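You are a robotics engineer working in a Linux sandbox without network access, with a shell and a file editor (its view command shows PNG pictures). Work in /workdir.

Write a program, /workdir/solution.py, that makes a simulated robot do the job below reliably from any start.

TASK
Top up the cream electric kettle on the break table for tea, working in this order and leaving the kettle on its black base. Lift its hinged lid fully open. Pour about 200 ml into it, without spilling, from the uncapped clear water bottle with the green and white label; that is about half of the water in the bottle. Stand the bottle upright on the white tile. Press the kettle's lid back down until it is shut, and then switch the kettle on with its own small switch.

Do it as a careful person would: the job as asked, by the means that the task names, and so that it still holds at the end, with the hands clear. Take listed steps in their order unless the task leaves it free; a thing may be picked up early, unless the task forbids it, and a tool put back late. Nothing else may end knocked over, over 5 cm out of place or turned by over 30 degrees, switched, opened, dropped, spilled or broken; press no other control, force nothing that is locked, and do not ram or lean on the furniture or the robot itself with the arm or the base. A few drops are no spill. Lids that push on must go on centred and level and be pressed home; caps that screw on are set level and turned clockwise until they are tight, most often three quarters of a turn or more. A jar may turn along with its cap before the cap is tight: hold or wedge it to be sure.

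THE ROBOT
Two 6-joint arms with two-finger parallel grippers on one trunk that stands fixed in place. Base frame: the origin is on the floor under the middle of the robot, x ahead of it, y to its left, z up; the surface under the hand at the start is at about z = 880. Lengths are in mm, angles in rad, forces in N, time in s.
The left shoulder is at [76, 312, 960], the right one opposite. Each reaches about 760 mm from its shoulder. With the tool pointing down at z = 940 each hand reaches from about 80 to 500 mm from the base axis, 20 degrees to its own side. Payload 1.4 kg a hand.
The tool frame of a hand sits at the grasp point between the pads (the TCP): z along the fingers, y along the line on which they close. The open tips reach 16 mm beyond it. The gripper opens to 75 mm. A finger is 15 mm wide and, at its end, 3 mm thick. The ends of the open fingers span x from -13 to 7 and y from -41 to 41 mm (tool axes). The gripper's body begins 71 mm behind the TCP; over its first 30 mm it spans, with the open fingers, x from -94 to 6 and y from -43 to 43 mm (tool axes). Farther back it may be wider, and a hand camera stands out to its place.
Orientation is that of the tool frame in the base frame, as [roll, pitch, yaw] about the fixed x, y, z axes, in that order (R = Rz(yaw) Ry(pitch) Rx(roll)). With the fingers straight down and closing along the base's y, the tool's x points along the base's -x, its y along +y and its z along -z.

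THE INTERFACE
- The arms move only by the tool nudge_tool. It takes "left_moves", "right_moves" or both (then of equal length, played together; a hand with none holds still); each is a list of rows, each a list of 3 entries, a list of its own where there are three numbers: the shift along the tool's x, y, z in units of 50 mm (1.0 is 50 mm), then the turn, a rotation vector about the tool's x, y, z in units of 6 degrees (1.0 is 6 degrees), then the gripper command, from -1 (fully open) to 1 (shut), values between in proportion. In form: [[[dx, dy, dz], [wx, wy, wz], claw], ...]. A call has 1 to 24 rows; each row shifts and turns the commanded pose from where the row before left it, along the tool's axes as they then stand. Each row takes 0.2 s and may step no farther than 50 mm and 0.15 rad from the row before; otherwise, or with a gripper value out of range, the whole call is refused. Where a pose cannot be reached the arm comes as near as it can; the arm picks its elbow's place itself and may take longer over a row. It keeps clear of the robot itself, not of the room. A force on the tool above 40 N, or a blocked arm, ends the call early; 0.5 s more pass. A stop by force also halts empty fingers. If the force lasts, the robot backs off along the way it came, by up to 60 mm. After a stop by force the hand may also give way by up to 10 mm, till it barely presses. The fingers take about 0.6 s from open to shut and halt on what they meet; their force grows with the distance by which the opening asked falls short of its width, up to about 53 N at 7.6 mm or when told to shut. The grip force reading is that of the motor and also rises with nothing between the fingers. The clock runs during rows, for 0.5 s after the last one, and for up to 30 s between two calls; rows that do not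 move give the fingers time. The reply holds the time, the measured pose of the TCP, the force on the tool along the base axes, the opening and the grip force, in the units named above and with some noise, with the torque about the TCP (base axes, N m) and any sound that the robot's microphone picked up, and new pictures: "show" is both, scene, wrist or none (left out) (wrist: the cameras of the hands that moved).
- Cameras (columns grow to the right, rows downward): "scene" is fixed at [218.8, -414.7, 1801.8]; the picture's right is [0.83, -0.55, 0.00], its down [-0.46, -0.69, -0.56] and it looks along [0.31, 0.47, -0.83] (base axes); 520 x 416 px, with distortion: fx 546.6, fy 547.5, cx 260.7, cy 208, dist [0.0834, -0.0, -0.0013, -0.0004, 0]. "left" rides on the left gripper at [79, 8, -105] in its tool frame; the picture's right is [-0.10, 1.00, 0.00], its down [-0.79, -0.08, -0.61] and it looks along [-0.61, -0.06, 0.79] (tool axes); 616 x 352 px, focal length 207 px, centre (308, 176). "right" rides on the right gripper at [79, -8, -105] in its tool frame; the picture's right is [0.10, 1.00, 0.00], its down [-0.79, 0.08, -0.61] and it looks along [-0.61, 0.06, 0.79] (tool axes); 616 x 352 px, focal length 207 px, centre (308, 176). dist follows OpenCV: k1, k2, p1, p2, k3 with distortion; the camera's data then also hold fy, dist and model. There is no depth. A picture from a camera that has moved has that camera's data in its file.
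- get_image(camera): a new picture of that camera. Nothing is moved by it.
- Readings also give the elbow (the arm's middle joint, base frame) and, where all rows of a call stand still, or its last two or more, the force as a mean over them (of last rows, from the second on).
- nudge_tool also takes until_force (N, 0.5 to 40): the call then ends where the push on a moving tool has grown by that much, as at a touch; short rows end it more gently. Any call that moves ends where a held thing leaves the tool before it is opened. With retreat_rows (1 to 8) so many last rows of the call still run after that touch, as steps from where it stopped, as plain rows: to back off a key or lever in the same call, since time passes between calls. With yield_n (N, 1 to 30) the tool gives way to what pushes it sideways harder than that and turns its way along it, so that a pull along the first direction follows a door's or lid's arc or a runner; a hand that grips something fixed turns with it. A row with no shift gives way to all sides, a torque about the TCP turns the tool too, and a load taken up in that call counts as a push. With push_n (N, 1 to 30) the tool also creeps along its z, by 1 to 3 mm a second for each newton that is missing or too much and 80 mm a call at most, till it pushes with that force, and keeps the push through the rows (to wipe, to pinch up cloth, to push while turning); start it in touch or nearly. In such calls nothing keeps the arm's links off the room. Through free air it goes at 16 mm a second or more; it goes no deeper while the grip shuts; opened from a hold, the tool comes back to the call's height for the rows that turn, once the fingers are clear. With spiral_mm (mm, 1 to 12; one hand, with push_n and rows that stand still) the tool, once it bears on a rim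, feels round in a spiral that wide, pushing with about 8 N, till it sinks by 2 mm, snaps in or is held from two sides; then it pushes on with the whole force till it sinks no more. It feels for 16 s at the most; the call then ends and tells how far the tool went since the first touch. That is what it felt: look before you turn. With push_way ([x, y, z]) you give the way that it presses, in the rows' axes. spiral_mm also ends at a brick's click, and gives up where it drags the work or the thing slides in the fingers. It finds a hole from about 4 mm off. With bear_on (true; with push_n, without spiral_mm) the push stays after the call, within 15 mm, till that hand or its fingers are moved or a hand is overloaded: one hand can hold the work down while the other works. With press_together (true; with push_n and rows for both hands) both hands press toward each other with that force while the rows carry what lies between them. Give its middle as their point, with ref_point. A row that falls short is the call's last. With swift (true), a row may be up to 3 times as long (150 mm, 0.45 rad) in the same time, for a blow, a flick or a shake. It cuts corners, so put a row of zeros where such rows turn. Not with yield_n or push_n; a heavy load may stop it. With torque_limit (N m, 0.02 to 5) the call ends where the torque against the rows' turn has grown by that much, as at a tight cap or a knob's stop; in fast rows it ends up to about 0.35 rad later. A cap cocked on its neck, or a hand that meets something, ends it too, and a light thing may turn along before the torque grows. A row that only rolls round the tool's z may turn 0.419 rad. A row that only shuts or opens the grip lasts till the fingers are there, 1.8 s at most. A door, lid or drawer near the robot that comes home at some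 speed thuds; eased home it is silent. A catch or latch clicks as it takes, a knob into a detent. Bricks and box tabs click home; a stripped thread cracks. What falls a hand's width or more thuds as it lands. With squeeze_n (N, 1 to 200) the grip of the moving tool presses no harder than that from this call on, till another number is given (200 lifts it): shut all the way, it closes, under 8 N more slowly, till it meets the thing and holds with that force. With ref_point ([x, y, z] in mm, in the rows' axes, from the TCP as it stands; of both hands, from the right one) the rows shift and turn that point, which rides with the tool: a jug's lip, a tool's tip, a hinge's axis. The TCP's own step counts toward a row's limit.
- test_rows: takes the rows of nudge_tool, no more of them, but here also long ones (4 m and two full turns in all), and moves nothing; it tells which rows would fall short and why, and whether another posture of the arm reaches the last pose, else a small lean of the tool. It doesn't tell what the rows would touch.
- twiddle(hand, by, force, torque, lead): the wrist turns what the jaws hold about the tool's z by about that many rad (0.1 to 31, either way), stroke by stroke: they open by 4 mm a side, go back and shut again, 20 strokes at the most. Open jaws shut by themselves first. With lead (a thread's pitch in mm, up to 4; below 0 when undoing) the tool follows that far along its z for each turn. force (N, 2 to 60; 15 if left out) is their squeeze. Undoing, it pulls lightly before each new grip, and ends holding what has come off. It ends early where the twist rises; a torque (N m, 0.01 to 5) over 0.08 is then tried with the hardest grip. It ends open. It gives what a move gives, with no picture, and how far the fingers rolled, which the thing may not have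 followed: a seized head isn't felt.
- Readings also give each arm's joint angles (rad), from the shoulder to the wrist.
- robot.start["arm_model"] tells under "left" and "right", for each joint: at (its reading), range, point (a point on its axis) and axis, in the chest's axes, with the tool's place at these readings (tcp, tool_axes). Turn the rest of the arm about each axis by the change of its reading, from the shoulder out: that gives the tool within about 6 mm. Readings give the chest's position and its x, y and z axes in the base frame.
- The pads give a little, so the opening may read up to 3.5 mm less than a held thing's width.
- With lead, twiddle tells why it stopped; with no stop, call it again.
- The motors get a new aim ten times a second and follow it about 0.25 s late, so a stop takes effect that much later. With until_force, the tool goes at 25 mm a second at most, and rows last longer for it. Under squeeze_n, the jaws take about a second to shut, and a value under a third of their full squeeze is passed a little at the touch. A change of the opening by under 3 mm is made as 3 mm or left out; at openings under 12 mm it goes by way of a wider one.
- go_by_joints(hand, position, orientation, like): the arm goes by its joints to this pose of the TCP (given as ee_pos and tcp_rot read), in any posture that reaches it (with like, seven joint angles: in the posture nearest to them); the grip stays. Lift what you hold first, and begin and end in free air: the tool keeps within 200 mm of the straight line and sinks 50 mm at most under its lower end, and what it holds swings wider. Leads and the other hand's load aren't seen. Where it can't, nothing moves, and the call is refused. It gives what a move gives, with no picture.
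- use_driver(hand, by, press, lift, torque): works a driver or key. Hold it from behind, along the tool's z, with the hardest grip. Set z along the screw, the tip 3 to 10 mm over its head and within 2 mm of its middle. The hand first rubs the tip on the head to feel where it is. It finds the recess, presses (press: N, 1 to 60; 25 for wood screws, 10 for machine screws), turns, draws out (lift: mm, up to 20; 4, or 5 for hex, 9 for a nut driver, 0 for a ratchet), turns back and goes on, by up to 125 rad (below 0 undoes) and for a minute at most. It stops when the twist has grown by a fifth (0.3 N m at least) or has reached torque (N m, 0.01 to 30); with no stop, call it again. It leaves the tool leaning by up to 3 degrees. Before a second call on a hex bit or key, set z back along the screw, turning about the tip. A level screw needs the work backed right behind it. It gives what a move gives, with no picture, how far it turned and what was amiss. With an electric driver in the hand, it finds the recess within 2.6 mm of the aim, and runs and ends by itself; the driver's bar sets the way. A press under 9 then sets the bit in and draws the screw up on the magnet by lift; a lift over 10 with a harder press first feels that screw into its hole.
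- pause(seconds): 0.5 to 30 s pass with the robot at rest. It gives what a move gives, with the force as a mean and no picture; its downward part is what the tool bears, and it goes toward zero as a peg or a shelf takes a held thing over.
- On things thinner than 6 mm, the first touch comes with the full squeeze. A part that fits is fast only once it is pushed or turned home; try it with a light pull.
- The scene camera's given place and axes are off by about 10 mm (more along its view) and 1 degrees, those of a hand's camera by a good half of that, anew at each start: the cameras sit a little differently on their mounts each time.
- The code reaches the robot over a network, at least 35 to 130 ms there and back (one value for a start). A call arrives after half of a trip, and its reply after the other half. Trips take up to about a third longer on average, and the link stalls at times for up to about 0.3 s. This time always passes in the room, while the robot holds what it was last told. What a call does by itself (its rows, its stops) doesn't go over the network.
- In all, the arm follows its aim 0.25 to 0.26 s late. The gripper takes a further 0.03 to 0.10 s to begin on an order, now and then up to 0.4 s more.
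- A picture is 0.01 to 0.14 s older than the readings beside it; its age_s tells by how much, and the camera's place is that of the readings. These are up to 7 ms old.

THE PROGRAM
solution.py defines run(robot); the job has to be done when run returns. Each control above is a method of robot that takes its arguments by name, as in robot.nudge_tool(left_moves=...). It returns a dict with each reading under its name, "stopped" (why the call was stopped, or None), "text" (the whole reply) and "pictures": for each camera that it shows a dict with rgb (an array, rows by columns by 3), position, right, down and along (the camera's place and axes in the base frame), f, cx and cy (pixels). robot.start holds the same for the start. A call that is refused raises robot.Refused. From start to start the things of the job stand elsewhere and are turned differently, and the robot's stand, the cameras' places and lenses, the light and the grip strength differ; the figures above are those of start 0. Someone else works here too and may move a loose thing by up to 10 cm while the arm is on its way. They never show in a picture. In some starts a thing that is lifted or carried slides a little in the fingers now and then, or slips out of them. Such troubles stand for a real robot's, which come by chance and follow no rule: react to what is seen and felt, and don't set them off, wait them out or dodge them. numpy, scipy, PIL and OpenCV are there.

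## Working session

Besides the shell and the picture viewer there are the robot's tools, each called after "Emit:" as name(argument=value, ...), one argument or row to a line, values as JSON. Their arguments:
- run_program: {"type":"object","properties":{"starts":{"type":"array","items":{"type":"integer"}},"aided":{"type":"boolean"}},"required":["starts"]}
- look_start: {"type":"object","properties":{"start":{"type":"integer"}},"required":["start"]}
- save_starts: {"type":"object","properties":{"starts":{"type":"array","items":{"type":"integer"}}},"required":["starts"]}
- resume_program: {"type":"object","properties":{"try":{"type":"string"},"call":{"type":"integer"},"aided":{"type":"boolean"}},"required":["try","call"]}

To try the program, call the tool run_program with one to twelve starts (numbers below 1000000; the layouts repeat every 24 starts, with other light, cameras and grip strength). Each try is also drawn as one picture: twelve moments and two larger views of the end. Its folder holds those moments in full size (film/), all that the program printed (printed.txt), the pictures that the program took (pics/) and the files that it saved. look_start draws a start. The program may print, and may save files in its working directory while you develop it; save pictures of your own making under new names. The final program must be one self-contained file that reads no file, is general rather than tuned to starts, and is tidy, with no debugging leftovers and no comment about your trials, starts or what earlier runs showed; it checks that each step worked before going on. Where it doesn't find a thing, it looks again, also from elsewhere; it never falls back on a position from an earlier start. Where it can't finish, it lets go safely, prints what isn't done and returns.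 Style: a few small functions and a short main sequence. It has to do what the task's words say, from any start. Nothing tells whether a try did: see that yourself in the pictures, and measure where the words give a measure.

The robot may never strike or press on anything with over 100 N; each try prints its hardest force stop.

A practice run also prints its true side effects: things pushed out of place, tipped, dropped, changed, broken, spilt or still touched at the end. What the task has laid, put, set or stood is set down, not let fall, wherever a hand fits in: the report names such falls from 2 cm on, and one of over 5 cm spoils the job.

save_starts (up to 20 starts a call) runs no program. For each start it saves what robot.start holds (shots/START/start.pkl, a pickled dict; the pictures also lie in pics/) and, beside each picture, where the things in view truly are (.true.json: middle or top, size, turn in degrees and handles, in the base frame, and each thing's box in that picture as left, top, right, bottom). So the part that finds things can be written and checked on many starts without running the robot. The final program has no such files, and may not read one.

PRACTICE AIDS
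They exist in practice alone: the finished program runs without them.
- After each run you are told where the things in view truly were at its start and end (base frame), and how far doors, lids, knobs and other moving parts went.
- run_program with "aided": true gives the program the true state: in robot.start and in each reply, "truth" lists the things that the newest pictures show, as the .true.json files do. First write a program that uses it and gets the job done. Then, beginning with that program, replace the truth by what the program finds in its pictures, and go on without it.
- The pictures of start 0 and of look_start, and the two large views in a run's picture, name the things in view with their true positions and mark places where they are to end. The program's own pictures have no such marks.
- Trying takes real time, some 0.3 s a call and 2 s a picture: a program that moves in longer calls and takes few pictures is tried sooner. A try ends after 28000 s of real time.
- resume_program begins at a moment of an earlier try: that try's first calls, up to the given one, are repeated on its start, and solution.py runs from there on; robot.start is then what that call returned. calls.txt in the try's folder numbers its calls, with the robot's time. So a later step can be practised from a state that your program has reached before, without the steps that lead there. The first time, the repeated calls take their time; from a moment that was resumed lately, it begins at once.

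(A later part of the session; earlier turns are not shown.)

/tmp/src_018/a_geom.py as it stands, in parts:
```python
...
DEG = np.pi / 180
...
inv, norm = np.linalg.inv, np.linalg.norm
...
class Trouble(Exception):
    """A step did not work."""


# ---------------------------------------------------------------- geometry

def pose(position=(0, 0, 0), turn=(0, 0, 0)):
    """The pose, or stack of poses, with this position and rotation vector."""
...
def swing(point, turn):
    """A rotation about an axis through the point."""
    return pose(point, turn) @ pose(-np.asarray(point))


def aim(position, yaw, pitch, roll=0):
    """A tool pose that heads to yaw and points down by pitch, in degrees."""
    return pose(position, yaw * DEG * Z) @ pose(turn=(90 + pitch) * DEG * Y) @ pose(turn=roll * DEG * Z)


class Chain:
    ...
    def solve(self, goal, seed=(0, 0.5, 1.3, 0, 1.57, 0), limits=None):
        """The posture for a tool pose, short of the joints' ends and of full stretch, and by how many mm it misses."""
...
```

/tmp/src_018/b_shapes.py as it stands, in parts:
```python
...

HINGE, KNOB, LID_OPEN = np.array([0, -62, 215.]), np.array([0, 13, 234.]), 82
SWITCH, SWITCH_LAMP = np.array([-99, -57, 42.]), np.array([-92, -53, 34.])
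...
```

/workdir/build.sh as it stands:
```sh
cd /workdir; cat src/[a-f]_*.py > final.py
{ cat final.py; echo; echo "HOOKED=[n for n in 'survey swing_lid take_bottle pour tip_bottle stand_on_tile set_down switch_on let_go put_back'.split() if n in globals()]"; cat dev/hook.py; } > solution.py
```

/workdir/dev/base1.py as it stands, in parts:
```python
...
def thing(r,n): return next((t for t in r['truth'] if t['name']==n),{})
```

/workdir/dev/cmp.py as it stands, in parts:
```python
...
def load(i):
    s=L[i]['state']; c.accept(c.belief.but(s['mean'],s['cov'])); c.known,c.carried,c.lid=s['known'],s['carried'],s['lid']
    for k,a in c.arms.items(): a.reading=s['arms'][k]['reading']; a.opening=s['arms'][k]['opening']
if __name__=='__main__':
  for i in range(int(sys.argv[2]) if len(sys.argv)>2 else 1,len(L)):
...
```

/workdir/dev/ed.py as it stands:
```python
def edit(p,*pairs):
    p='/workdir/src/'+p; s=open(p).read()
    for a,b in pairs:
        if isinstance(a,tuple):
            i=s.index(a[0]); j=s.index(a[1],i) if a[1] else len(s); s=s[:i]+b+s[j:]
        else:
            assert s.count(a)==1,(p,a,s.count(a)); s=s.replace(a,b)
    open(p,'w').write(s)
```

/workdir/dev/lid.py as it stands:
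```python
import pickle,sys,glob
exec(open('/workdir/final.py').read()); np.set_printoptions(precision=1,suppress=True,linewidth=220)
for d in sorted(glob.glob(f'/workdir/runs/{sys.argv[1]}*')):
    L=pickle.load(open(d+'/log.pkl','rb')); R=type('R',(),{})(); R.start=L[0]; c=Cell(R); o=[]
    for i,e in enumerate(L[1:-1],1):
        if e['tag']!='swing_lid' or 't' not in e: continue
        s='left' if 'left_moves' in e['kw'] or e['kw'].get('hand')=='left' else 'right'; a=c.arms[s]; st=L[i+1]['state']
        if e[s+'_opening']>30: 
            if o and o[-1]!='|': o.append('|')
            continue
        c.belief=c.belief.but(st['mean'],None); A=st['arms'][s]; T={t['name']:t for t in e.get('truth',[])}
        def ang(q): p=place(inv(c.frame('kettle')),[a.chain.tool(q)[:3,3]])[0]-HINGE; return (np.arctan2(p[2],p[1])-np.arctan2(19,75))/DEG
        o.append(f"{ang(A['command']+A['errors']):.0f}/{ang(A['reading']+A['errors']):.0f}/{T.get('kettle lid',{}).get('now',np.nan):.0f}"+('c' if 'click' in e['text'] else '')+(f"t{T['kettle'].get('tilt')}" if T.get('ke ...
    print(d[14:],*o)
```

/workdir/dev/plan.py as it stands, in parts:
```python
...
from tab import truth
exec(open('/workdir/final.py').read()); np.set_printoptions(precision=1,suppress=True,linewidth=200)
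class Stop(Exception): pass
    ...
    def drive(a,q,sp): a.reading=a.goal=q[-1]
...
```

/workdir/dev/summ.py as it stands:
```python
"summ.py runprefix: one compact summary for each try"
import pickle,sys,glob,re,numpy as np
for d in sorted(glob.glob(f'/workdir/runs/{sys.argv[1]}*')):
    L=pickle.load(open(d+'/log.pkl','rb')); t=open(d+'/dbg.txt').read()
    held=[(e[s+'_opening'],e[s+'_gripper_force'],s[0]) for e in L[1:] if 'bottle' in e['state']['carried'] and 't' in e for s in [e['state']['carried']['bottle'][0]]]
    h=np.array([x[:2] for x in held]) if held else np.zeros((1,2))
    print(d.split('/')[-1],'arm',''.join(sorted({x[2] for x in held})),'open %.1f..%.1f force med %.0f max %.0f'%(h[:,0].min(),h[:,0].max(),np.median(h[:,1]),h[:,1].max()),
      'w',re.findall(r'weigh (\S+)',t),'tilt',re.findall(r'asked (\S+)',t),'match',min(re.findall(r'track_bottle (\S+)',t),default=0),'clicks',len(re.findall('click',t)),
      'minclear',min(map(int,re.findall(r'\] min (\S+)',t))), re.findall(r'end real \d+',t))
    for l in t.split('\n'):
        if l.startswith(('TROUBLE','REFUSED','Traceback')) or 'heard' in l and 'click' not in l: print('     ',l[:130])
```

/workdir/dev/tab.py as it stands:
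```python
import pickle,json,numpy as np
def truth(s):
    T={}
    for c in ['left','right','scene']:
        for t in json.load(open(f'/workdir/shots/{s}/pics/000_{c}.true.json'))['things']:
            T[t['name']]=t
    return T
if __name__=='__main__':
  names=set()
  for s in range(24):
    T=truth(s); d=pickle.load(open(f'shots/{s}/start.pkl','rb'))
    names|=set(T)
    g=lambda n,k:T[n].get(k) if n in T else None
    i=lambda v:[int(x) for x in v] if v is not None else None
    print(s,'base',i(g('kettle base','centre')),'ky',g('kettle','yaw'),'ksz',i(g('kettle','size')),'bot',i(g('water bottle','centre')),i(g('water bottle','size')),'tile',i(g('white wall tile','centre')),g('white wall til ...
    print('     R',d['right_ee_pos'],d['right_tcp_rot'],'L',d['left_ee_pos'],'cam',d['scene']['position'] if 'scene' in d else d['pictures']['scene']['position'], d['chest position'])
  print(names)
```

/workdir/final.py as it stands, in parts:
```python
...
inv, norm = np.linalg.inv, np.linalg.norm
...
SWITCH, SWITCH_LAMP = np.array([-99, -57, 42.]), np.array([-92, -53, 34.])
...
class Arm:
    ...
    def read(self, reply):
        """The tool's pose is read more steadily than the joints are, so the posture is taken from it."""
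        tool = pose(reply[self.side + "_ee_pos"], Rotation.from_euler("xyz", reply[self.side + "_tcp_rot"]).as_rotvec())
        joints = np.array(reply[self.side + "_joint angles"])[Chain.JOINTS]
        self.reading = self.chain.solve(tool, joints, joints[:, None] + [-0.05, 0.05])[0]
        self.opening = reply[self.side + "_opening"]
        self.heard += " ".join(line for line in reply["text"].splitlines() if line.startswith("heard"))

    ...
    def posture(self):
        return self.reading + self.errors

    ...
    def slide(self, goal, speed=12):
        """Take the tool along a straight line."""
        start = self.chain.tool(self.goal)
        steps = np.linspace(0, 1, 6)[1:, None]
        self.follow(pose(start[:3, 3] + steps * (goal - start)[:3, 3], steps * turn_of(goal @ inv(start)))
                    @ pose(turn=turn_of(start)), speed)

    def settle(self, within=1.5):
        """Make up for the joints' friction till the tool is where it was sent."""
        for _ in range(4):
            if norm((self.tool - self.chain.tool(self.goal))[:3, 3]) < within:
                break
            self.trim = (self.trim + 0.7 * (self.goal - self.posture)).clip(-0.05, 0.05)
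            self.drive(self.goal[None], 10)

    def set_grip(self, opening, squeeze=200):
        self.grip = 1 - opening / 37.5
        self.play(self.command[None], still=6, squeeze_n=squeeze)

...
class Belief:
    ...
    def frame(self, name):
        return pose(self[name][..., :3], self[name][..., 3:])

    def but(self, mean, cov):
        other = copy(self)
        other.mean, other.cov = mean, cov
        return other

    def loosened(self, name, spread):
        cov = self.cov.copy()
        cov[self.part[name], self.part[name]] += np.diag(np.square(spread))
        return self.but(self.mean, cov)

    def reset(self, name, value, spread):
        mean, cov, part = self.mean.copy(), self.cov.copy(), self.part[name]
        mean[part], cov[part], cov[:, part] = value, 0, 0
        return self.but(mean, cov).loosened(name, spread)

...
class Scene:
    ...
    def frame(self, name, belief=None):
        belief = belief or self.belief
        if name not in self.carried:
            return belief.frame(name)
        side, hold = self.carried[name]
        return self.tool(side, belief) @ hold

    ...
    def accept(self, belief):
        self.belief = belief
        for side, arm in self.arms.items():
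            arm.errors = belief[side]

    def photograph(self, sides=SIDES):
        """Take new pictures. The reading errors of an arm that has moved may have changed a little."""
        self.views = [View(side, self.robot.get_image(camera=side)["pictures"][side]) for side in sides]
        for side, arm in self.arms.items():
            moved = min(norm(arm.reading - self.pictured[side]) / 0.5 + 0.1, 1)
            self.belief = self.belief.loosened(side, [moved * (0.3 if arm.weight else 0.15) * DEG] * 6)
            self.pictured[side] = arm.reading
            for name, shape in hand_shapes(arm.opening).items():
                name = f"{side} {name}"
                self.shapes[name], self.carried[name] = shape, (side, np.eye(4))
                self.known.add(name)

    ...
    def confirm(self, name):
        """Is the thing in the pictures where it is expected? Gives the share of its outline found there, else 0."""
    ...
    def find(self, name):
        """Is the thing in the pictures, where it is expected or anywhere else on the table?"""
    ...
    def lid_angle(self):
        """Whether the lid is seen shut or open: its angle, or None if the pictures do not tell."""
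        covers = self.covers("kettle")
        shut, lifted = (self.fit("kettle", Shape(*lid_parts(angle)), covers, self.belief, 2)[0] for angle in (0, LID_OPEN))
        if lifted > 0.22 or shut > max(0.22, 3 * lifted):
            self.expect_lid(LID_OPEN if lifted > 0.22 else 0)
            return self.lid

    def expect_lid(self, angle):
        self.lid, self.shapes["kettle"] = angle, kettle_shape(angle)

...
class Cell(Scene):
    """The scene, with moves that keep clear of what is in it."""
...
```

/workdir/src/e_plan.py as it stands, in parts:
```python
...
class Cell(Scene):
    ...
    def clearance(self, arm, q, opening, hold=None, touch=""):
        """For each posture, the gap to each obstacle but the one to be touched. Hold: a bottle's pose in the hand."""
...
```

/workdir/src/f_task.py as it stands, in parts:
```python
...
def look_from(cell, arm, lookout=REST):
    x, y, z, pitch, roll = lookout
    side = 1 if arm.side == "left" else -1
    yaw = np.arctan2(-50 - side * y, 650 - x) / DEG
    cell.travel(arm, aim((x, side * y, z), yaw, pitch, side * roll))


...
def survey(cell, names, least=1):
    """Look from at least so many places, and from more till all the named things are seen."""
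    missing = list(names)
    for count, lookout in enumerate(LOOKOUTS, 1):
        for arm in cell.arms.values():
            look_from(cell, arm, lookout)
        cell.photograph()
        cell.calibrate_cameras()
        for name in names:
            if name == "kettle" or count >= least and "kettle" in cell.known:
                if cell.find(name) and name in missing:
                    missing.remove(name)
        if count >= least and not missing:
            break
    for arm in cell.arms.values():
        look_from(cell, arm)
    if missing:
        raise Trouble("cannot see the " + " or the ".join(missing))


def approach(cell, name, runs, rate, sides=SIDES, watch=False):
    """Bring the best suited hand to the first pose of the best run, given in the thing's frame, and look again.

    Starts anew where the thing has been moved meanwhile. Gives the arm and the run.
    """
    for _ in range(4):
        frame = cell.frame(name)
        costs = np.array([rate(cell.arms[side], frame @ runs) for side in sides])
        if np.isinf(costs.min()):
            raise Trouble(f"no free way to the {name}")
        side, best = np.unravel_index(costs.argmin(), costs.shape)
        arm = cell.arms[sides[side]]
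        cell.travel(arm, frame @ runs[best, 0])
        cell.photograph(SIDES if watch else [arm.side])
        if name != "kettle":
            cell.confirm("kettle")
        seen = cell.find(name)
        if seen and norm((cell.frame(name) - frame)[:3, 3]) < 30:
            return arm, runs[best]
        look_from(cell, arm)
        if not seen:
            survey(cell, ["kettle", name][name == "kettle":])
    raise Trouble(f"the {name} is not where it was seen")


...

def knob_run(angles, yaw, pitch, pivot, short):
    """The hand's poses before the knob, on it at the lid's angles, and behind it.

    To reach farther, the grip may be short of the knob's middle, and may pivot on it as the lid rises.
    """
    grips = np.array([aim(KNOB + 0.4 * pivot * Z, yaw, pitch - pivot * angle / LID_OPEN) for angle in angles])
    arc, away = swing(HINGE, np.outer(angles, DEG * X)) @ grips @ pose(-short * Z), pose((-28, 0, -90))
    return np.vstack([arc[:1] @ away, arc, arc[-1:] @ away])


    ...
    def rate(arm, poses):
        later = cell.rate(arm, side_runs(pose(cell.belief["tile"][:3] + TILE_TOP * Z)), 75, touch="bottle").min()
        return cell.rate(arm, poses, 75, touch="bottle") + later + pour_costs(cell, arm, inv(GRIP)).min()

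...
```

```bash
cd /workdir; python dev/summ.py 021; python dev/lid.py 021; grep -v "fit \|follow" runs/021_start7/dbg.txt | cut -c1-170 | sed -n 20,150p
```

```text
021_start55 arm l open 59.1..59.8 force med 23 max 25 w ['417', '297', '217'] tilt ['84.6', '88.2'] match 0.75 clicks 0 minclear 17 ['end real 645']
      TROUBLE 273 no free way to the kettle
      TROUBLE 291 no free way to the kettle
      TROUBLE 309 no free way to the kettle
      TROUBLE 327 no free way to the kettle
021_start7 arm l open 58.9..59.9 force med 21 max 25 w ['418', '285', '290', '242', '225'] tilt ['84.5', '86.8', '88.0'] match 0.77 clicks 0 minclear 17 ['end real 886']
      TROUBLE 182 the left arm cannot reach far enough
      TROUBLE 445 no free way to the kettle
      TROUBLE 463 no free way to the kettle
      TROUBLE 481 no free way to the kettle
      TROUBLE 499 no free way to the kettle
021_start55 -3/2/-0 25/28/27 54/55/55 85/84/82 84/84/82 |
021_start7 -4/0/0 25/26/27 54/56/56 86/82/82 82/83/82 |
  32 route l to [ 624.   37. 1133.] q [0.65, 0.65, 1.28, -0.55, 2.47, -0.15] clear [193.4  42.8] min 43
  35 find kettle True [729.1  43.1 880. ] [-0.   0.  -0.8]
  36 set_grip 44.0
  39 settle l p [ 697.   48. 1120.] err [-0.3 -0.1  0.7] rot [-0.3  0.1 -0.1]
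  40 settle l p [ 720.   53. 1117.] err [ 0.5 -0.9  0.5] rot [-0.4 -0.  -0.2]
  41 set_grip 23.2
  44 settle l p [ 712.  -27. 1168.] err [-0.2  3.   1.9] rot [-3.  -0.3  0.2]
  46 set_grip 40.2
  47 route l to [ 270.  170. 1185.] q [0.57, -0.28, 1.29, 1.42, 1.6, 0.03] clear [ 25.4 209.8] min 25
  52 lid_angle 82
== pour call 53 real 86
  54 lid_angle 82
== take_bottle call 55 real 87
  55 set_grip 75.1
  55 route l to [ 478.  165. 1010.] q [0.33, -0.1, 2.48, -0.67, 1.62, 0.01] clear [195.2  34.9] min 35
  59 find bottle True [565.4 142.4 879.3] [0. 0. 0.]
  61 settle l p [516. 156. 989.] err [-0.8 -0.3 -0.2] rot [0.1 0.1 0. ]
  65 settle l p [571. 142. 990.] err [ 0.2 -0.4  1.5] rot [-0.2 -0.4 -0.1]
  66 set_grip 59.9
  75 track_bottle 0.98 True slid [-0.  0.  0.] [0. 0. 0.]
  75 route l to [ 679.  182. 1126.] q [0.29, 0.54, 1.2, -0.02, 1.97, 0.06] clear [17.8 37.4] min 18
  102 weigh 418
  104 track_bottle 0.96 True slid [-0.  0.  0.] [0. 0. 0.]
  104 lid_angle 82
== tip_bottle call 105 real 130
  112 track_bottle 0.83 True slid [-0.7  0.  -4.8] [0. 2. 0.]
   TRUE [(85, [695.0, 170.0, 1154.0])]
  146 tip_bottle asked 84.5 poured before 0
  148 track_bottle 0.79 True slid [ 0.7  0.  -5.2] [ 0. -2.  0.]
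  148 route l to [ 683.  180. 1132.] q [0.29, 0.56, 1.14, 0.02, 1.97, 0.06] clear [39.2 34.7] min 35
  171 weigh 285
  173 track_bottle 0.77 True slid [ 1.4  0.  -9.4] [ 0. -4.  0.]
  173 lid_angle None
== tip_bottle call 174 real 352
  181 track_bottle 0.78 True slid [  0.1   0.  -14.5] [ 0. -6.  0.]
TROUBLE 182 the left arm cannot reach far enough
== let_go call 189 real 366
== put_back call 189 real 366
  189 route l to [ 575.  141. 1043.] q [0.31, 0.21, 1.9, -0.3, 1.6, 0.01] clear [28.8 25.3] min 25
== set_down call 197 real 375
  200 settle l p [ 575.  141. 1017.] err [0.2 0.2 1.9] rot [-0.1 -0.4 -0.1]
  205 set_grip 75.1
  207 route l to [ 270.  170. 1185.] q [0.57, -0.28, 1.29, 1.42, 1.6, 0.03] clear [ 42.1 196.4] min 42
  210 route r to [ 270. -170. 1185.] q [0.66, -0.26, 1.27, 1.45, 1.8, 0.27] clear [33.1 31.5] min 32
== survey call 213 real 396
  212 route l to [ 280.  170. 1190.] q [0.53, -0.43, 1.49, 1.18, 1.57, -0.0] clear [194.1 200.7] min 194
  214 route r to [ 280. -170. 1190.] q [0.68, -0.41, 1.47, 1.21, 1.86, 0.23] clear [31.1 28.8] min 29
  218 find kettle True [728.   36.3 881.7] [ 0.   0.  -1.9]
  218 find tile True [420.8  38.7 878.7] [  0.   0. 165.]
  218 find bottle True [568.4 143.  878.3] [0. 0. 0.]
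  218 route l to [ 270.  170. 1185.] q [0.57, -0.28, 1.29, 1.42, 1.6, 0.03] clear [201.5 197.9] min 198
  220 route r to [ 270. -170. 1185.] q [0.66, -0.26, 1.27, 1.45, 1.8, 0.27] clear [29.7 32.1] min 30
  224 lid_angle 82
== pour call 225 real 405
  226 lid_angle 82
== take_bottle call 227 real 406
  226 route l to [ 483.  167. 1008.] q [0.32, -0.08, 2.46, -0.68, 1.61, 0.01] clear [194.   31.5] min 32
  230 find bottle True [567.3 143.3 879.4] [0. 0. 0.]
  235 settle l p [519. 157. 989.] err [ 0.4 -0.1 -0.1] rot [ 0.2  0.  -0.1]
  239 settle l p [573. 142. 991.] err [0.1 0.3 2. ] rot [-0.1 -0.2  0. ]
  240 set_grip 59.7
  248 track_bottle 0.97 True slid [-0.  0.  0.] [0. 0. 0.]
  248 route l to [ 680.  177. 1127.] q [0.29, 0.55, 1.18, -0.01, 1.96, 0.06] clear [17.2 37.4] min 17
  277 weigh 290
  279 track_bottle 0.94 True slid [-0.  0.  0.] [0. 0. 0.]
  279 lid_angle 82
== tip_bottle call 280 real 459
  287 track_bottle 0.90 True slid [-0.7  0.  -1.8] [0. 2. 0.]
   TRUE [(87, [696.0, 170.0, 1162.0])]
  320 tip_bottle asked 86.8 poured before 128
  322 track_bottle 0.93 True slid [-0.  0.  0.] [0. 0. 0.]
  322 route l to [ 680.  176. 1127.] q [0.29, 0.55, 1.18, -0.01, 1.96, 0.06] clear [40.1 37.4] min 37
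  345 weigh 242
  347 track_bottle 0.88 True slid [ 0.7  0.  -6.2] [ 0. -2.  0.]
  347 lid_angle 82
== tip_bottle call 348 real 642
  355 track_bottle 0.88 True slid [ 0.7  0.  -6.2] [ 0. -2.  0.]
   TRUE [(88, [707.0, 171.0, 1156.0])]
  390 tip_bottle asked 88.0 poured before 175
  392 track_bottle 0.88 True slid [ 0.7  0.  -6.2] [ 0. -2.  0.]
  392 route l to [ 684.  176. 1134.] q [0.29, 0.57, 1.12, 0.03, 1.96, 0.06] clear [34.1 34.7] min 34
  415 weigh 225
  417 track_bottle 0.88 True slid [ 0.7  0.  -6.2] [ 0. -2.  0.]
== stand_on_tile call 418 real 799
== take_bottle call 418 real 799
  417 route l to [ 426.   37. 1043.] q [0.84, -0.04, 2.22, -0.4, 2.22, 0.14] clear [34.3 32.2] min 32
  428 track_bottle 0.85 True slid [ 0.7  0.  -6.2] [ 0. -2.  0.]
  428 find tile True [420.5  39.2 879.9] [  0.    0.  165.5]
== set_down call 429 real 813
  432 settle l p [ 426.   38. 1016.] err [-0.2 -0.3 -0.2] rot [-0.1  0.1 -0.1]
  437 set_grip 75.1
  440 route l to [ 270.  170. 1185.] q [0.57, -0.28, 1.29, 1.42, 1.6, 0.03] clear [ 44.4 183. ] min 44
  444 find kettle True [726.8  34.7 882.5] [-0.   0.  -2.5]
  444 find tile True [420.2  38.8 880.5] [  0.    0.  165.4]
  444 find bottle True [422.2  37.2 888.5] [0. 0. 0.]
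== swing_lid call 445 real 834
TROUBLE 445 no free way to the kettle
== let_go call 445 real 835
  445 route l to [ 270.  170. 1185.] q [0.57, -0.28, 1.29, 1.42, 1.6, 0.03] clear [181.9 183.8] min 182
  448 route r to [ 270. -170. 1185.] q [0.66, -0.26, 1.27, 1.45, 1.8, 0.27] clear [33.  30.6] min 31
== survey call 451 real 839
  450 route l to [ 280.  170. 1190.] q [0.53, -0.43, 1.49, 1.18, 1.57, -0.0] clear [183.2 178.9] min 179
  452 route r to [ 280. -170. 1190.] q [0.68, -0.41, 1.47, 1.21, 1.86, 0.23] clear [32.4 28. ] min 28
  456 find kettle True [726.6  34.9 882. ] [-0.   0.  -2.6]
  456 find tile True [418.9  37.8 881.9] [  0.    0.  165.5]
  456 find bottle True [422.6  37.9 888.6] [0. 0. 0.]
  456 route l to [ 270.  170. 1185.] q [0.57, -0.28, 1.29, 1.42, 1.6, 0.03] clear [179.4 183.8] min 179
  458 route r to [ 270. -170. 1185.] q [0.66, -0.26, 1.27, 1.45, 1.8, 0.27] clear [26.3 30.7] min 26
  462 lid_angle 82
== swing_lid call 463 real 850
TROUBLE 463 no free way to the kettle
== let_go call 463 real 851
  463 route l to [ 270.  170. 1185.] q [0.57, -0.28, 1.29, 1.42, 1.6, 0.03] clear [183.  183.9] min 183
  466 route r to [ 270. -170. 1185.] q [0.66, -0.26, 1.27, 1.45, 1.8, 0.27] clear [30.5 30.7] min 31
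== survey call 469 real 855
  468 route l to [ 280.  170. 1190.] q [0.53, -0.43, 1.49, 1.18, 1.57, -0.0] clear [183.2 178.8] min 179
  470 route r to [ 280. -170. 1190.] q [0.68, -0.41, 1.47, 1.21, 1.86, 0.23] clear [30.6 28.1] min 28
  474 find kettle True [726.7  35.3 882.1] [-0.   0.  -2.7]
  474 find tile True [418.7  37.8 882.3] [  0.    0.  165.7]
  474 find bottle True [422.4  37.5 889. ] [0. 0. 0.]
  474 route l to [ 270.  170. 1185.] q [0.57, -0.28, 1.29, 1.42, 1.6, 0.03] clear [178.4 183.7] min 178
  476 route r to [ 270. -170. 1185.] q [0.66, -0.26, 1.27, 1.45, 1.8, 0.27] clear [27.5 30.9] min 28
  480 lid_angle 82
== swing_lid call 481 real 866
TROUBLE 481 no free way to the kettle
== let_go call 481 real 867
  481 route l to [ 270.  170. 1185.] q [0.57, -0.28, 1.29, 1.42, 1.6, 0.03] clear [183.4 183.7] min 183
  484 route r to [ 270. -170. 1185.] q [0.66, -0.26, 1.27, 1.45, 1.8, 0.27] clear [31.2 30.9] min 31
== survey call 487 real 870
  486 route l to [ 280.  170. 1190.] q [0.53, -0.43, 1.49, 1.18, 1.57, -0.0] clear [183.4 178.7] min 179
  488 route r to [ 280. -170. 1190.] q [0.68, -0.41, 1.47, 1.21, 1.86, 0.23] clear [30.9 28.2] min 28
```

View /workdir/runs/021_start7/film.png

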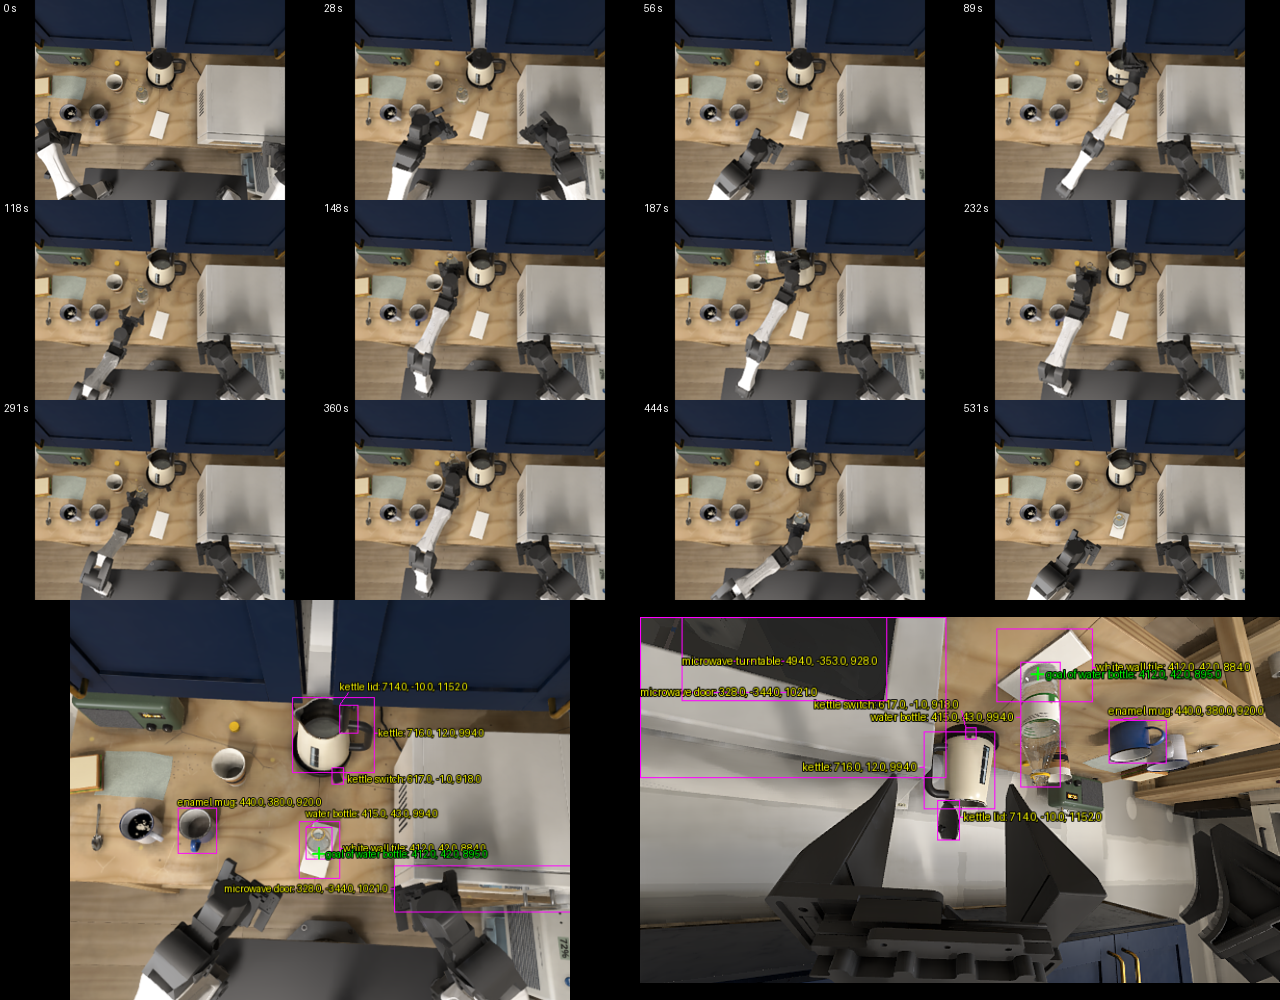

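```bash
cd /workdir; export OMP_NUM_THREADS=1 OPENBLAS_NUM_THREADS=1; python - <<'E'
import sys; sys.path.insert(0,'dev')
from ed import edit
edit('a_geom.py',('''    """A step did not work."""
''','''    """A step did not work."""


class NoWay(Trouble):
    """No hand can get to a thing."""
'''))
edit('b_shapes.py',('HINGE, KNOB, LID_OPEN = np.array([0, -62, 215.]), np.array([0, 13, 234.]), 82','HINGE, KNOB, RIM = np.array([(0, -62, 215), (0, 13, 234), (-45, 20, 214)], float)\nLID_OPEN = 82'))
edit('f_task.py',('raise Trouble(f"no free way to the {name}")','raise NoWay(f"no free way to the {name}")'),
(('def knob_run(angles','    cell.photograph()\n    cell.confirm("kettle")\n    if cell.lid_angle() != angle'),'''def lid_run(angles, grips):
    """The hand's poses before the lid, on it at each of its angles, and drawn back."""
    arc, away = swing(HINGE, np.outer(angles, DEG * X)) @ grips, pose((-28, 0, -90))
    return np.vstack([arc[:1] @ away, arc, arc[-1:] @ away])


def knob_runs(start, end):
    """The runs on the knob, and how frail each is: to reach far, the grip is short and pivots as the lid rises."""
    angles, runs, frailty = np.linspace(start, end + 5 if end else -2, 8), [], []
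    styles = [*product((-7, -2, 3, 8), [0], (0, 8)), (-7, 6, 8), (-7, 8, 10), (-7, 10, 11)]
    for yaw, (pitch, pivot, short) in product(range(-30, 55, 5), styles):
        grips = [aim(KNOB + 0.4 * pivot * Z, yaw, pitch - pivot * angle / LID_OPEN) for angle in angles]
        runs.append(lid_run(angles, grips @ pose(-short * Z)))
        frailty.append(100 * pivot + 10 * short)
    return np.array(runs), np.array(frailty)


def rim_runs():
    """The runs that lower the lid by its rim till the lower finger is just above the kettle."""
    grips = [aim(RIM, yaw, 0, roll) for yaw, roll in product(range(-40, 25, 5), (-90, 90))]
    return np.array([lid_run(np.linspace(LID_OPEN, 22, 8), grip) for grip in grips]), 0


def swing_lid(cell, runs, frailty, end, pushes=()):
    """Grip the lid, turn it about its hinge, push it down ever harder till it clicks, let go and draw back."""
    arm, run = approach(cell, "kettle", runs, lambda arm, poses: cell.rate(arm, poses, 44, 12, touch="lid") + frailty)
    run = cell.frame("kettle") @ run
    arm.set_grip(44)
    for goal in run[1] @ pose((-6, 0, -22)), run[1]:
        arm.slide(goal)
        arm.settle()
    arm.heard = ""
    try:
        arm.set_grip(0, squeeze=10)
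        if arm.opening < 2.5:
            raise Trouble("the fingers missed the lid")
        arm.drive(arm.chain.solve(run[1:-1], arm.posture)[0], 14)
        if not pushes:
            arm.settle(5)
        for arm.push in pushes:
            arm.drive(arm.goal[None], 4)
            if "click" in arm.heard:
                break
        arm.push, arm.trim = 0, np.zeros(6)
        arm.drive(arm.posture[None], 4)
        cell.expect_lid(end)
    finally:
        arm.set_grip(40)
        arm.slide(arm.tool @ inv(run[-2]) @ run[-1])
        cell.belief = cell.belief.loosened("kettle", [2, 2, 0, 0, 0, 3 * DEG])
    look_from(cell, arm)


def set_lid(cell, angle):
    """Open or shut the lid by its knob. Where the open lid's knob cannot be reached, it is first lowered by its rim."""
    pushes = () if angle else (3, 6, 9)
    try:
        if cell.lid != angle or pushes:
            swing_lid(cell, *knob_runs(cell.lid, angle), angle, pushes)
    except NoWay:
        if not cell.lid:
            raise
        swing_lid(cell, *rim_runs(), 0)
        swing_lid(cell, *knob_runs(0, 0), 0, pushes)
'''))
E
sh build.sh; python dev/plan.py 7 0
```

```text
7 L y14 p-7 j3 1.3 c42/42 l398 | L y-15 p8 j3 2.5 c35/35 l268 | L y7 p7 j3 1.3 c37/32 l160 | L y7 p7 j3 1.3 c37/37 l0 | L y7 p7 j3 1.3 c37/37 l0 | L y-15 p8 j3 2.3 c36/36 l323 | L y-16 p-2 j3 1.2 c26/26 l400 | FAIL the left arm cannot reach far enough worst 16 16s
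0 R y19 p-2 j3 1.6 c34/34 l389 | R y25 p7 j3 2.4 c35/35 l288 | R y20 p7 j3 1.0 c41/32 l195 | R y20 p7 j3 1.0 c41/41 l0 | R y20 p7 j3 1.0 c41/41 l0 | R y31 p8 j3 2.4 c35/35 l238 | R y2 p5 j3 1.6 c16/16 l376 | R y12 p41 j3 1.4 c43/43 l383 worst 12 15s
```

```bash
cd /workdir; export OMP_NUM_THREADS=1 OPENBLAS_NUM_THREADS=1; python - <<'E'
import sys; sys.path.insert(0,'dev')
from ed import edit
edit('f_task.py',('''    arm, run = approach(cell, "kettle", runs, lambda arm, poses: cell.rate(arm, poses, 44, 12, touch="lid") + frailty)
''','''    slack = 12 if end else 3
    arm, run = approach(cell, "kettle", runs, lambda arm, poses: cell.rate(arm, poses, 44, slack, touch="lid") + frailty)
'''))
E
sh build.sh; python dev/plan.py 7
```

```text
7 L y14 p-7 j3 1.3 c42/42 l398 | L y-15 p8 j3 2.5 c35/35 l268 | L y7 p7 j3 1.3 c37/32 l160 | L y7 p7 j3 1.3 c37/37 l0 | L y7 p7 j3 1.3 c37/37 l0 | L y-15 p8 j3 2.3 c36/36 l323 | FAIL no free way to the kettle worst 16 15s
```

```bash
cd /workdir; export OMP_NUM_THREADS=1 OPENBLAS_NUM_THREADS=1; cat > /tmp/s7c.py <<'E'
__name__='x'; exec(open('/tmp/s7.py').read())
c.belief=c.belief.reset('bottle',[412,42,888,0,0,0],[0]*6); c.expect_lid(82)
for (yaw,roll),P in zip(product(range(-40, 25, 5), (-90, 90)),c.frame('kettle')@rim_runs()[0]):
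    q,m=ch.solve(P); room=c.clearance(a,q,44,touch='lid')
    if m.max()<30: print(yaw,roll,m.round(0),room.min(1).round(0),room.argmin(1),q[[1,-2],5])
print('switch')
tips = np.array([aim(SWITCH, yaw, pitch) @ pose((-5, 0, -15)) for yaw, pitch in product(range(-60, 66, 6), (32, 42, 52))])
back = np.array([pose(45 * Z - 40 * tip[:3, 2] * [1, 1, 0]) for tip in tips])
runs = np.stack([back @ tips, pose(12 * Z) @ tips, pose(-8 * Z) @ tips], 1)
for s,b in c.arms.items():
  for g,P in zip(product(range(-60, 66, 6), (32, 42, 52)),c.frame('kettle')@runs):
    q,m=b.chain.solve(P); room=c.clearance(b,q,0)
    if m.max()<3 and room.min()>-10: print(s,g,room.min(1).round(0),room.argmin(1))
E
python /tmp/s7c.py
```

```text
{'water bottle': ([554.0, 143.0, 986.0], 84.0), 'kettle': ([720.0, 17.0, 994.0], -90.0), 'white wall tile': ([412.0, 42.0, 884.0], 166.0)}
-10 -90 [ 0. 21. 12.  2.  0.  0.  0.  0.  0.  0.] [54. 67. 64. 60. 51. 39. 26. 13. -2. 19.] [16 11 11 11 11 11 11 11 11 16] [0.21 1.2 ]
-5 -90 [ 0. 10.  2.  0.  0.  0.  0.  0.  0.  0.] [45. 61. 68. 61. 50. 39. 26. 12. -2. 20.] [16 16 11 11 11 11 11 11 11 16] [0.18 1.2 ]
0 -90 [0. 0. 0. 0. 0. 0. 0. 0. 0. 0.] [40. 51. 62. 60. 50. 38. 25. 12. -3. 22.] [16 16 16 11 11 11 11 11 11 16] [0.14 1.19]
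5 -90 [0. 0. 0. 0. 0. 0. 0. 0. 0. 0.] [42. 43. 46. 49. 45. 36. 24. 11. -3. 17.] [16 16 16 16 16 11 11 11 11 16] [0.08 1.17]
10 -90 [0. 0. 0. 0. 0. 0. 0. 0. 0. 0.] [45. 26. 29. 28. 25. 23. 21. 10. -3. 15.] [15 16 16 16 16 16 16 11 11 16] [0.02 1.14]
15 -90 [0. 0. 0. 0. 0. 0. 0. 0. 0. 0.] [24.  8. 10.  7.  6.  4.  4.  4. -4. -2.] [16 16 16 16 16 16 16 16 11 16] [-0.04  1.11]
20 -90 [0. 0. 0. 0. 0. 0. 0. 0. 0. 0.] [  1. -11.  -9. -11. -12. -12. -11.  -9.  -7. -15.] [16 16 16 16 16 16 16 16 16 16] [-0.1   1.07]
switch
left (-60, 32) [27. 10.  4.] [10  9 10]
left (-54, 32) [33. 13.  5.] [10  9  0]
left (-54, 42) [21.  7.  1.] [11 11 10]
left (-48, 32) [38. 16.  5.] [9 9 0]
left (-48, 42) [27. 10.  5.] [11 11 10]
left (-42, 32) [41. 19.  5.] [9 9 0]
left (-42, 42) [33. 14.  8.] [11 11 10]
left (-36, 32) [31. 15.  5.] [17 17  0]
left (-36, 42) [37. 17. 11.] [15 11 10]
left (-30, 32) [17.  4.  3.] [15 17 17]
left (-30, 42) [20. 13.  4.] [15 17 17]
left (-24, 32) [ 0. -7. -8.] [15 17 17]
left (-24, 42) [ 4.  6. -3.] [15 17 17]
right (-6, 32) [-7. -4. -5.] [15  2  2]
right (-6, 42) [ -5.  -9. -10.] [2 2 2]
right (0, 32) [-1. -4. -6.] [2 2 2]
```

```bash
cd /workdir; export OMP_NUM_THREADS=1 OPENBLAS_NUM_THREADS=1; python - <<'E'
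import sys; sys.path.insert(0,'dev')
from ed import edit
edit('f_task.py',('np.linspace(LID_OPEN, 22, 8)','np.linspace(LID_OPEN, 26, 8)'),('product(range(-40, 25, 5), (-90, 90))','product(range(-20, 25, 4), (-90, 90))'))
E
sh build.sh; python dev/plan.py 7; sed -n 1,400p runs/021_start7/dbg.txt | grep -n "track_bottle\|follow" | sed -n 1,60p | cut -c1-150
```

```text
7 L y14 p-7 j3 1.3 c42/42 l398 | L y-15 p8 j3 2.5 c35/35 l268 | L y7 p7 j3 1.3 c37/32 l160 | L y7 p7 j3 1.3 c37/37 l0 | L y7 p7 j3 1.3 c37/37 l0 | L y-15 p8 j3 2.3 c36/36 l323 | L y1 p-7 j3 1.4 c45/44 l410 | L y-30 p3 j3 1.4 c47/47 l392 | L y-41 p31 j3 1.3 c25/25 l474 worst 16 21s
50:  37 follow l p [ 695.   47. 1126.] err [-3.  -0.7  6.9] rot [ 0.  -0.5  0.2]
52:  40 follow l p [ 720.   53. 1117.] err [ 0.5 -0.9  0.5] rot [-0.4 -0.  -0.2]
56:  45 follow l p [ 711.  -28. 1169.] err [-0.7 -0.5  0.5] rot [-0.1 -0.1 -0.1]
58:  47 follow l p [ 625.  -32. 1134.] err [  4.6  -1.8 -10. ] rot [ 0.3  1.1 -0.2]
75:  60 follow l p [513. 157. 986.] err [-3.4  0.3 -2.9] rot [0.3 0.7 0. ]
79:  64 follow l p [572. 141. 993.] err [ 0.8 -0.6  4.5] rot [-0.4 -1.  -0. ]
82:  73 follow l p [ 572.  141. 1024.] err [  1.1  -0.6 -10.3] rot [ 0.2  1.  -0. ]
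83:  75 track_bottle 0.98 True slid [-0.  0.  0.] [0. 0. 0.]
87:  104 track_bottle 0.96 True slid [-0.  0.  0.] [0. 0. 0.]
93:  110 follow l p [ 704.  170. 1148.] err [-1.8  2.6  2.1] rot [-0.2  0.3 -0.3]
94:  112 track_bottle 0.83 True slid [-0.7  0.  -4.8] [0. 2. 0.]
96:  119 follow l p [ 704.  162. 1166.] err [-1.8  2.2  6. ] rot [-0.4 -0.3  0. ]
97:  125 follow l p [ 706.  161. 1162.] err [-0.4  1.6  1.3] rot [-0.   0.3 -0.2]
98:  133 follow l p [ 707.  161. 1154.] err [ 0.8  1.3 -8.3] rot [ 0.3  1.8 -0. ]
100:  140 follow l p [ 706.  159. 1137.] err [  3.4  -2.9 -11.9] rot [0.7 0.9 0.1]
101:  146 follow l p [ 678.  178. 1120.] err [  2.4  -2.  -11.3] rot [0.6 1.4 0.1]
103:  148 track_bottle 0.79 True slid [ 0.7  0.  -5.2] [ 0. -2.  0.]
107:  173 track_bottle 0.77 True slid [ 1.4  0.  -9.4] [ 0. -4.  0.]
113:  179 follow l p [ 713.  160. 1157.] err [-1.2  1.8  4.6] rot [-0.7 -0.4 -0.2]
114:  181 track_bottle 0.78 True slid [  0.1   0.  -14.5] [ 0. -6.  0.]
117:  182 follow l p [ 714.  155. 1158.] err [-3.   1.   3.3] rot [-0.5  0.3  0. ]
118:  188 follow l p [ 695.  177. 1133.] err [ 2.4 -1.9 -9. ] rot [ 0.4  0.9 -0.1]
123:  198 follow l p [ 574.  142. 1020.] err [-0.3  1.1  5.9] rot [-0.2 -0.1 -0. ]
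125:  202 follow l p [ 575.  140. 1006.] err [ 0.7 -0.8  3.2] rot [-0.1 -0.4 -0.1]
127:  206 follow l p [ 489.  166. 1021.] err [ 2.6 -0.6 -4.1] rot [ 0.1 -0.  -0.2]
155:  231 follow l p [515. 158. 986.] err [-3.6  0.6 -3.5] rot [-0.2  0.9  0.4]
159:  238 follow l p [573. 141. 993.] err [-0.5 -1.2  3.5] rot [-0.1 -0.4 -0.2]
162:  246 follow l p [ 575.  142. 1024.] err [  1.6   0.4 -10. ] rot [ 0.1  1.1 -0.1]
163:  248 track_bottle 0.97 True slid [-0.  0.  0.] [0. 0. 0.]
167:  279 track_bottle 0.94 True slid [-0.  0.  0.] [0. 0. 0.]
173:  285 follow l p [ 705.  164. 1154.] err [-1.9  1.9  6.5] rot [-0.7 -0.6 -0.1]
174:  287 track_bottle 0.90 True slid [-0.7  0.  -1.8] [0. 2. 0.]
176:  294 follow l p [ 705.  161. 1167.] err [-1.2  2.7  6.3] rot [-0.7 -0.7 -0.2]
177:  300 follow l p [ 705.  161. 1167.] err [-1.2  2.7  5. ] rot [-0.7 -0.1 -0.1]
178:  307 follow l p [ 706.  160. 1163.] err [-0.2  2.  -1.1] rot [-0.1  0.8 -0.1]
180:  314 follow l p [ 707.  157. 1136.] err [  3.4  -3.3 -12.1] rot [0.4 0.9 0.2]
181:  320 follow l p [ 679.  174. 1119.] err [  2.2  -1.9 -10.6] rot [0.7 1.3 0.2]
183:  322 track_bottle 0.93 True slid [-0.  0.  0.] [0. 0. 0.]
187:  347 track_bottle 0.88 True slid [ 0.7  0.  -6.2] [ 0. -2.  0.]
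193:  353 follow l p [ 709.  159. 1157.] err [-1.2  2.3  6.1] rot [-0.7 -0.6 -0.2]
194:  355 track_bottle 0.88 True slid [ 0.7  0.  -6.2] [ 0. -2.  0.]
196:  363 follow l p [ 714.  156. 1164.] err [-0.2  2.   1.7] rot [-0.3 -0.1 -0.3]
197:  369 follow l p [ 715.  155. 1160.] err [ 1.1  1.4 -2.8] rot [-0.1  0.5 -0.3]
198:  376 follow l p [ 716.  155. 1158.] err [ 1.6  1.  -6.3] rot [-0.2  1.2  0. ]
200:  384 follow l p [ 713.  153. 1141.] err [  2.3  -3.5 -10.7] rot [0.1 0.6 0.1]
201:  390 follow l p [ 687.  174. 1125.] err [ 2.6 -2.2 -8.9] rot [0.5 1.  0. ]
203:  392 track_bottle 0.88 True slid [ 0.7  0.  -6.2] [ 0. -2.  0.]
207:  417 track_bottle 0.88 True slid [ 0.7  0.  -6.2] [ 0. -2.  0.]
212:  428 track_bottle 0.85 True slid [ 0.7  0.  -6.2] [ 0. -2.  0.]
221:  430 follow l p [ 426.   37. 1022.] err [-0.1 -1.1  6. ] rot [-0.4 -0.4 -0.2]
223:  434 follow l p [ 428.   38. 1006.] err [0.9 0.3 2.1] rot [-0.1 -0.   0.2]
225:  438 follow l p [ 338.   54. 1021.] err [ 2.4 -1.3 -3.5] rot [ 0.3 -0.   0.1]
```

```bash
cd /workdir; export OMP_NUM_THREADS=1 OPENBLAS_NUM_THREADS=1; cat > dev/moved.py <<'E'
"moved.py name runprefix...: replay looks with the belief about a thing displaced"
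import pickle,sys,glob,time
exec(open('/workdir/final.py').read()); np.set_printoptions(precision=0,suppress=True,linewidth=220)
name=sys.argv[1]; rng=np.random.default_rng(1)
def restore(L,i):
    "cell as it was after the photograph that ends at entry i"
    R=type('R',(),{})(); R.start=L[0]; c=Cell(R); st=L[i+1]['state']; j=i
    while L[j-1].get('call')=='get_image' and L[j-1]['kw']!=L[j]['kw'] and i-j<1: j-=1
    pics={L[k]['kw']['camera']:L[k] for k in range(j,i+1)}; R.get_image=lambda camera:pics[camera]
    c.accept(c.belief.but(L[i]['state']['mean'],L[i]['state']['cov'])); c.known=set(st['known']); c.carried=dict(L[i]['state']['carried']); c.expect_lid(st['lid'])
    for s,a in c.arms.items(): a.reading=L[i]['state']['arms'][s]['reading']; a.opening=L[i]['state']['arms'][s]['opening']; a.weight=L[i]['state']['arms'][s]['weight']
    c.photograph(list(pics)); return c
if __name__=='__main__':
  for d in sorted(sum((glob.glob(f'/workdir/runs/{p}*') for p in sys.argv[2:]),[])):
    L=pickle.load(open(d+'/log.pkl','rb'))
    looks=[i for i,e in enumerate(L[:-1]) if 'fits' in e]
    if name=='bottle':
        tb=[i for i in looks if L[i]['tag']=='take_bottle'][:2]; idx=[max(i for i in looks if i<tb[0])]+tb
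    else: idx=[i for i in looks if any(f[0]=='tile' for f in L[i]['fits']) and 'bottle' in L[i]['state']['carried']][:1]
    out=[]
    for i in idx:
        c=restore(L,i); c.confirm('kettle'); b=c.belief; sh=c.confirm(name); true=c.belief[name].copy(); o=f'{sh:.2f}:'
        for r in (25,50,100):
            a=rng.uniform(0,6.3); m=b.mean.copy(); m[b.part[name]][:2]+=r*np.array([np.cos(a),np.sin(a)]); c.accept(b.but(m,b.cov))
            cf=c.confirm(name); c.accept(b.but(m,b.cov)); ok=c.find(name); e=norm(c.belief[name][:2]-true[:2])
            o+=f" {'C%.2f/'%cf if cf else ''}{'%.0f'%e if ok else '-'}"
        out.append(o)
    print(d[14:],' | '.join(out),flush=True)
E
(python dev/moved.py bottle 018 > /tmp/m1.txt 2>&1 & python dev/moved.py bottle 020_start25 020_start32 020_start4 021 > /tmp/m2.txt 2>&1; wait); cat /tmp/m1.txt /tmp/m2.txt;  (python dev/moved.py tile 018 > /tmp/m1.txt 2>&1 & python dev/moved.py tile 020_start25 020_start32 020_start4 021 > /tmp/m2.txt 2>&1; wait); cat /tmp/m1.txt /tmp/m2.txt
```

```text
018_start10 0.36: 1 1 1 | 0.31: - - - | 0.30: - - -
018_start12 0.34: 0 0 0 | 0.26: - - - | 0.27: - - -
018_start13 0.44: 1 1 1 | 0.34: 1 1 1 | 0.33: - - -
018_start3 0.36: 1 1 1 | 0.31: - - - | 0.23: - - -
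018_start5 0.45: 0 0 0 | 0.37: 3 3 3 | 0.35: 0 0 0
018_start9 0.41: 0 0 0 | 0.37: C0.17/2 C0.17/2 2 | 0.35: 2 2 2
020_start25 0.38: 1 1 1 | 0.31: 2 2 2 | 0.23: - - -
020_start32 0.37: 1 1 1 | 0.33: 1 1 1 | 0.32: - - -
020_start44 0.42: 1 1 1 | 0.35: C0.18/1 0 0 | 0.34: 1 1 1
020_start46 0.44: 1 1 1 | 0.37: 1 C0.17/1 1 | 0.34: - - -
021_start55 0.36: 5 5 5 | 0.35: 5 5 5 | 0.28: 2 2 2
021_start7 0.33: 7 7 7 | 0.30: 5 5 5 | 0.28: 2 2 2
018_start10 0.47: 2 2 2
018_start12 0.38: 8 8 8
018_start13 0.53: 0 0 0
018_start3 0.51: 1 1 1
018_start5 0.43: 6 6 6
018_start9 0.53: 3 3 3
020_start25 0.46: 6 6 6
020_start32 0.54: 2 2 2
020_start44 0.35: - - -
020_start46 0.40: 6 6 6
021_start55 0.33: - - -
021_start7 0.41: 2 2 2
```

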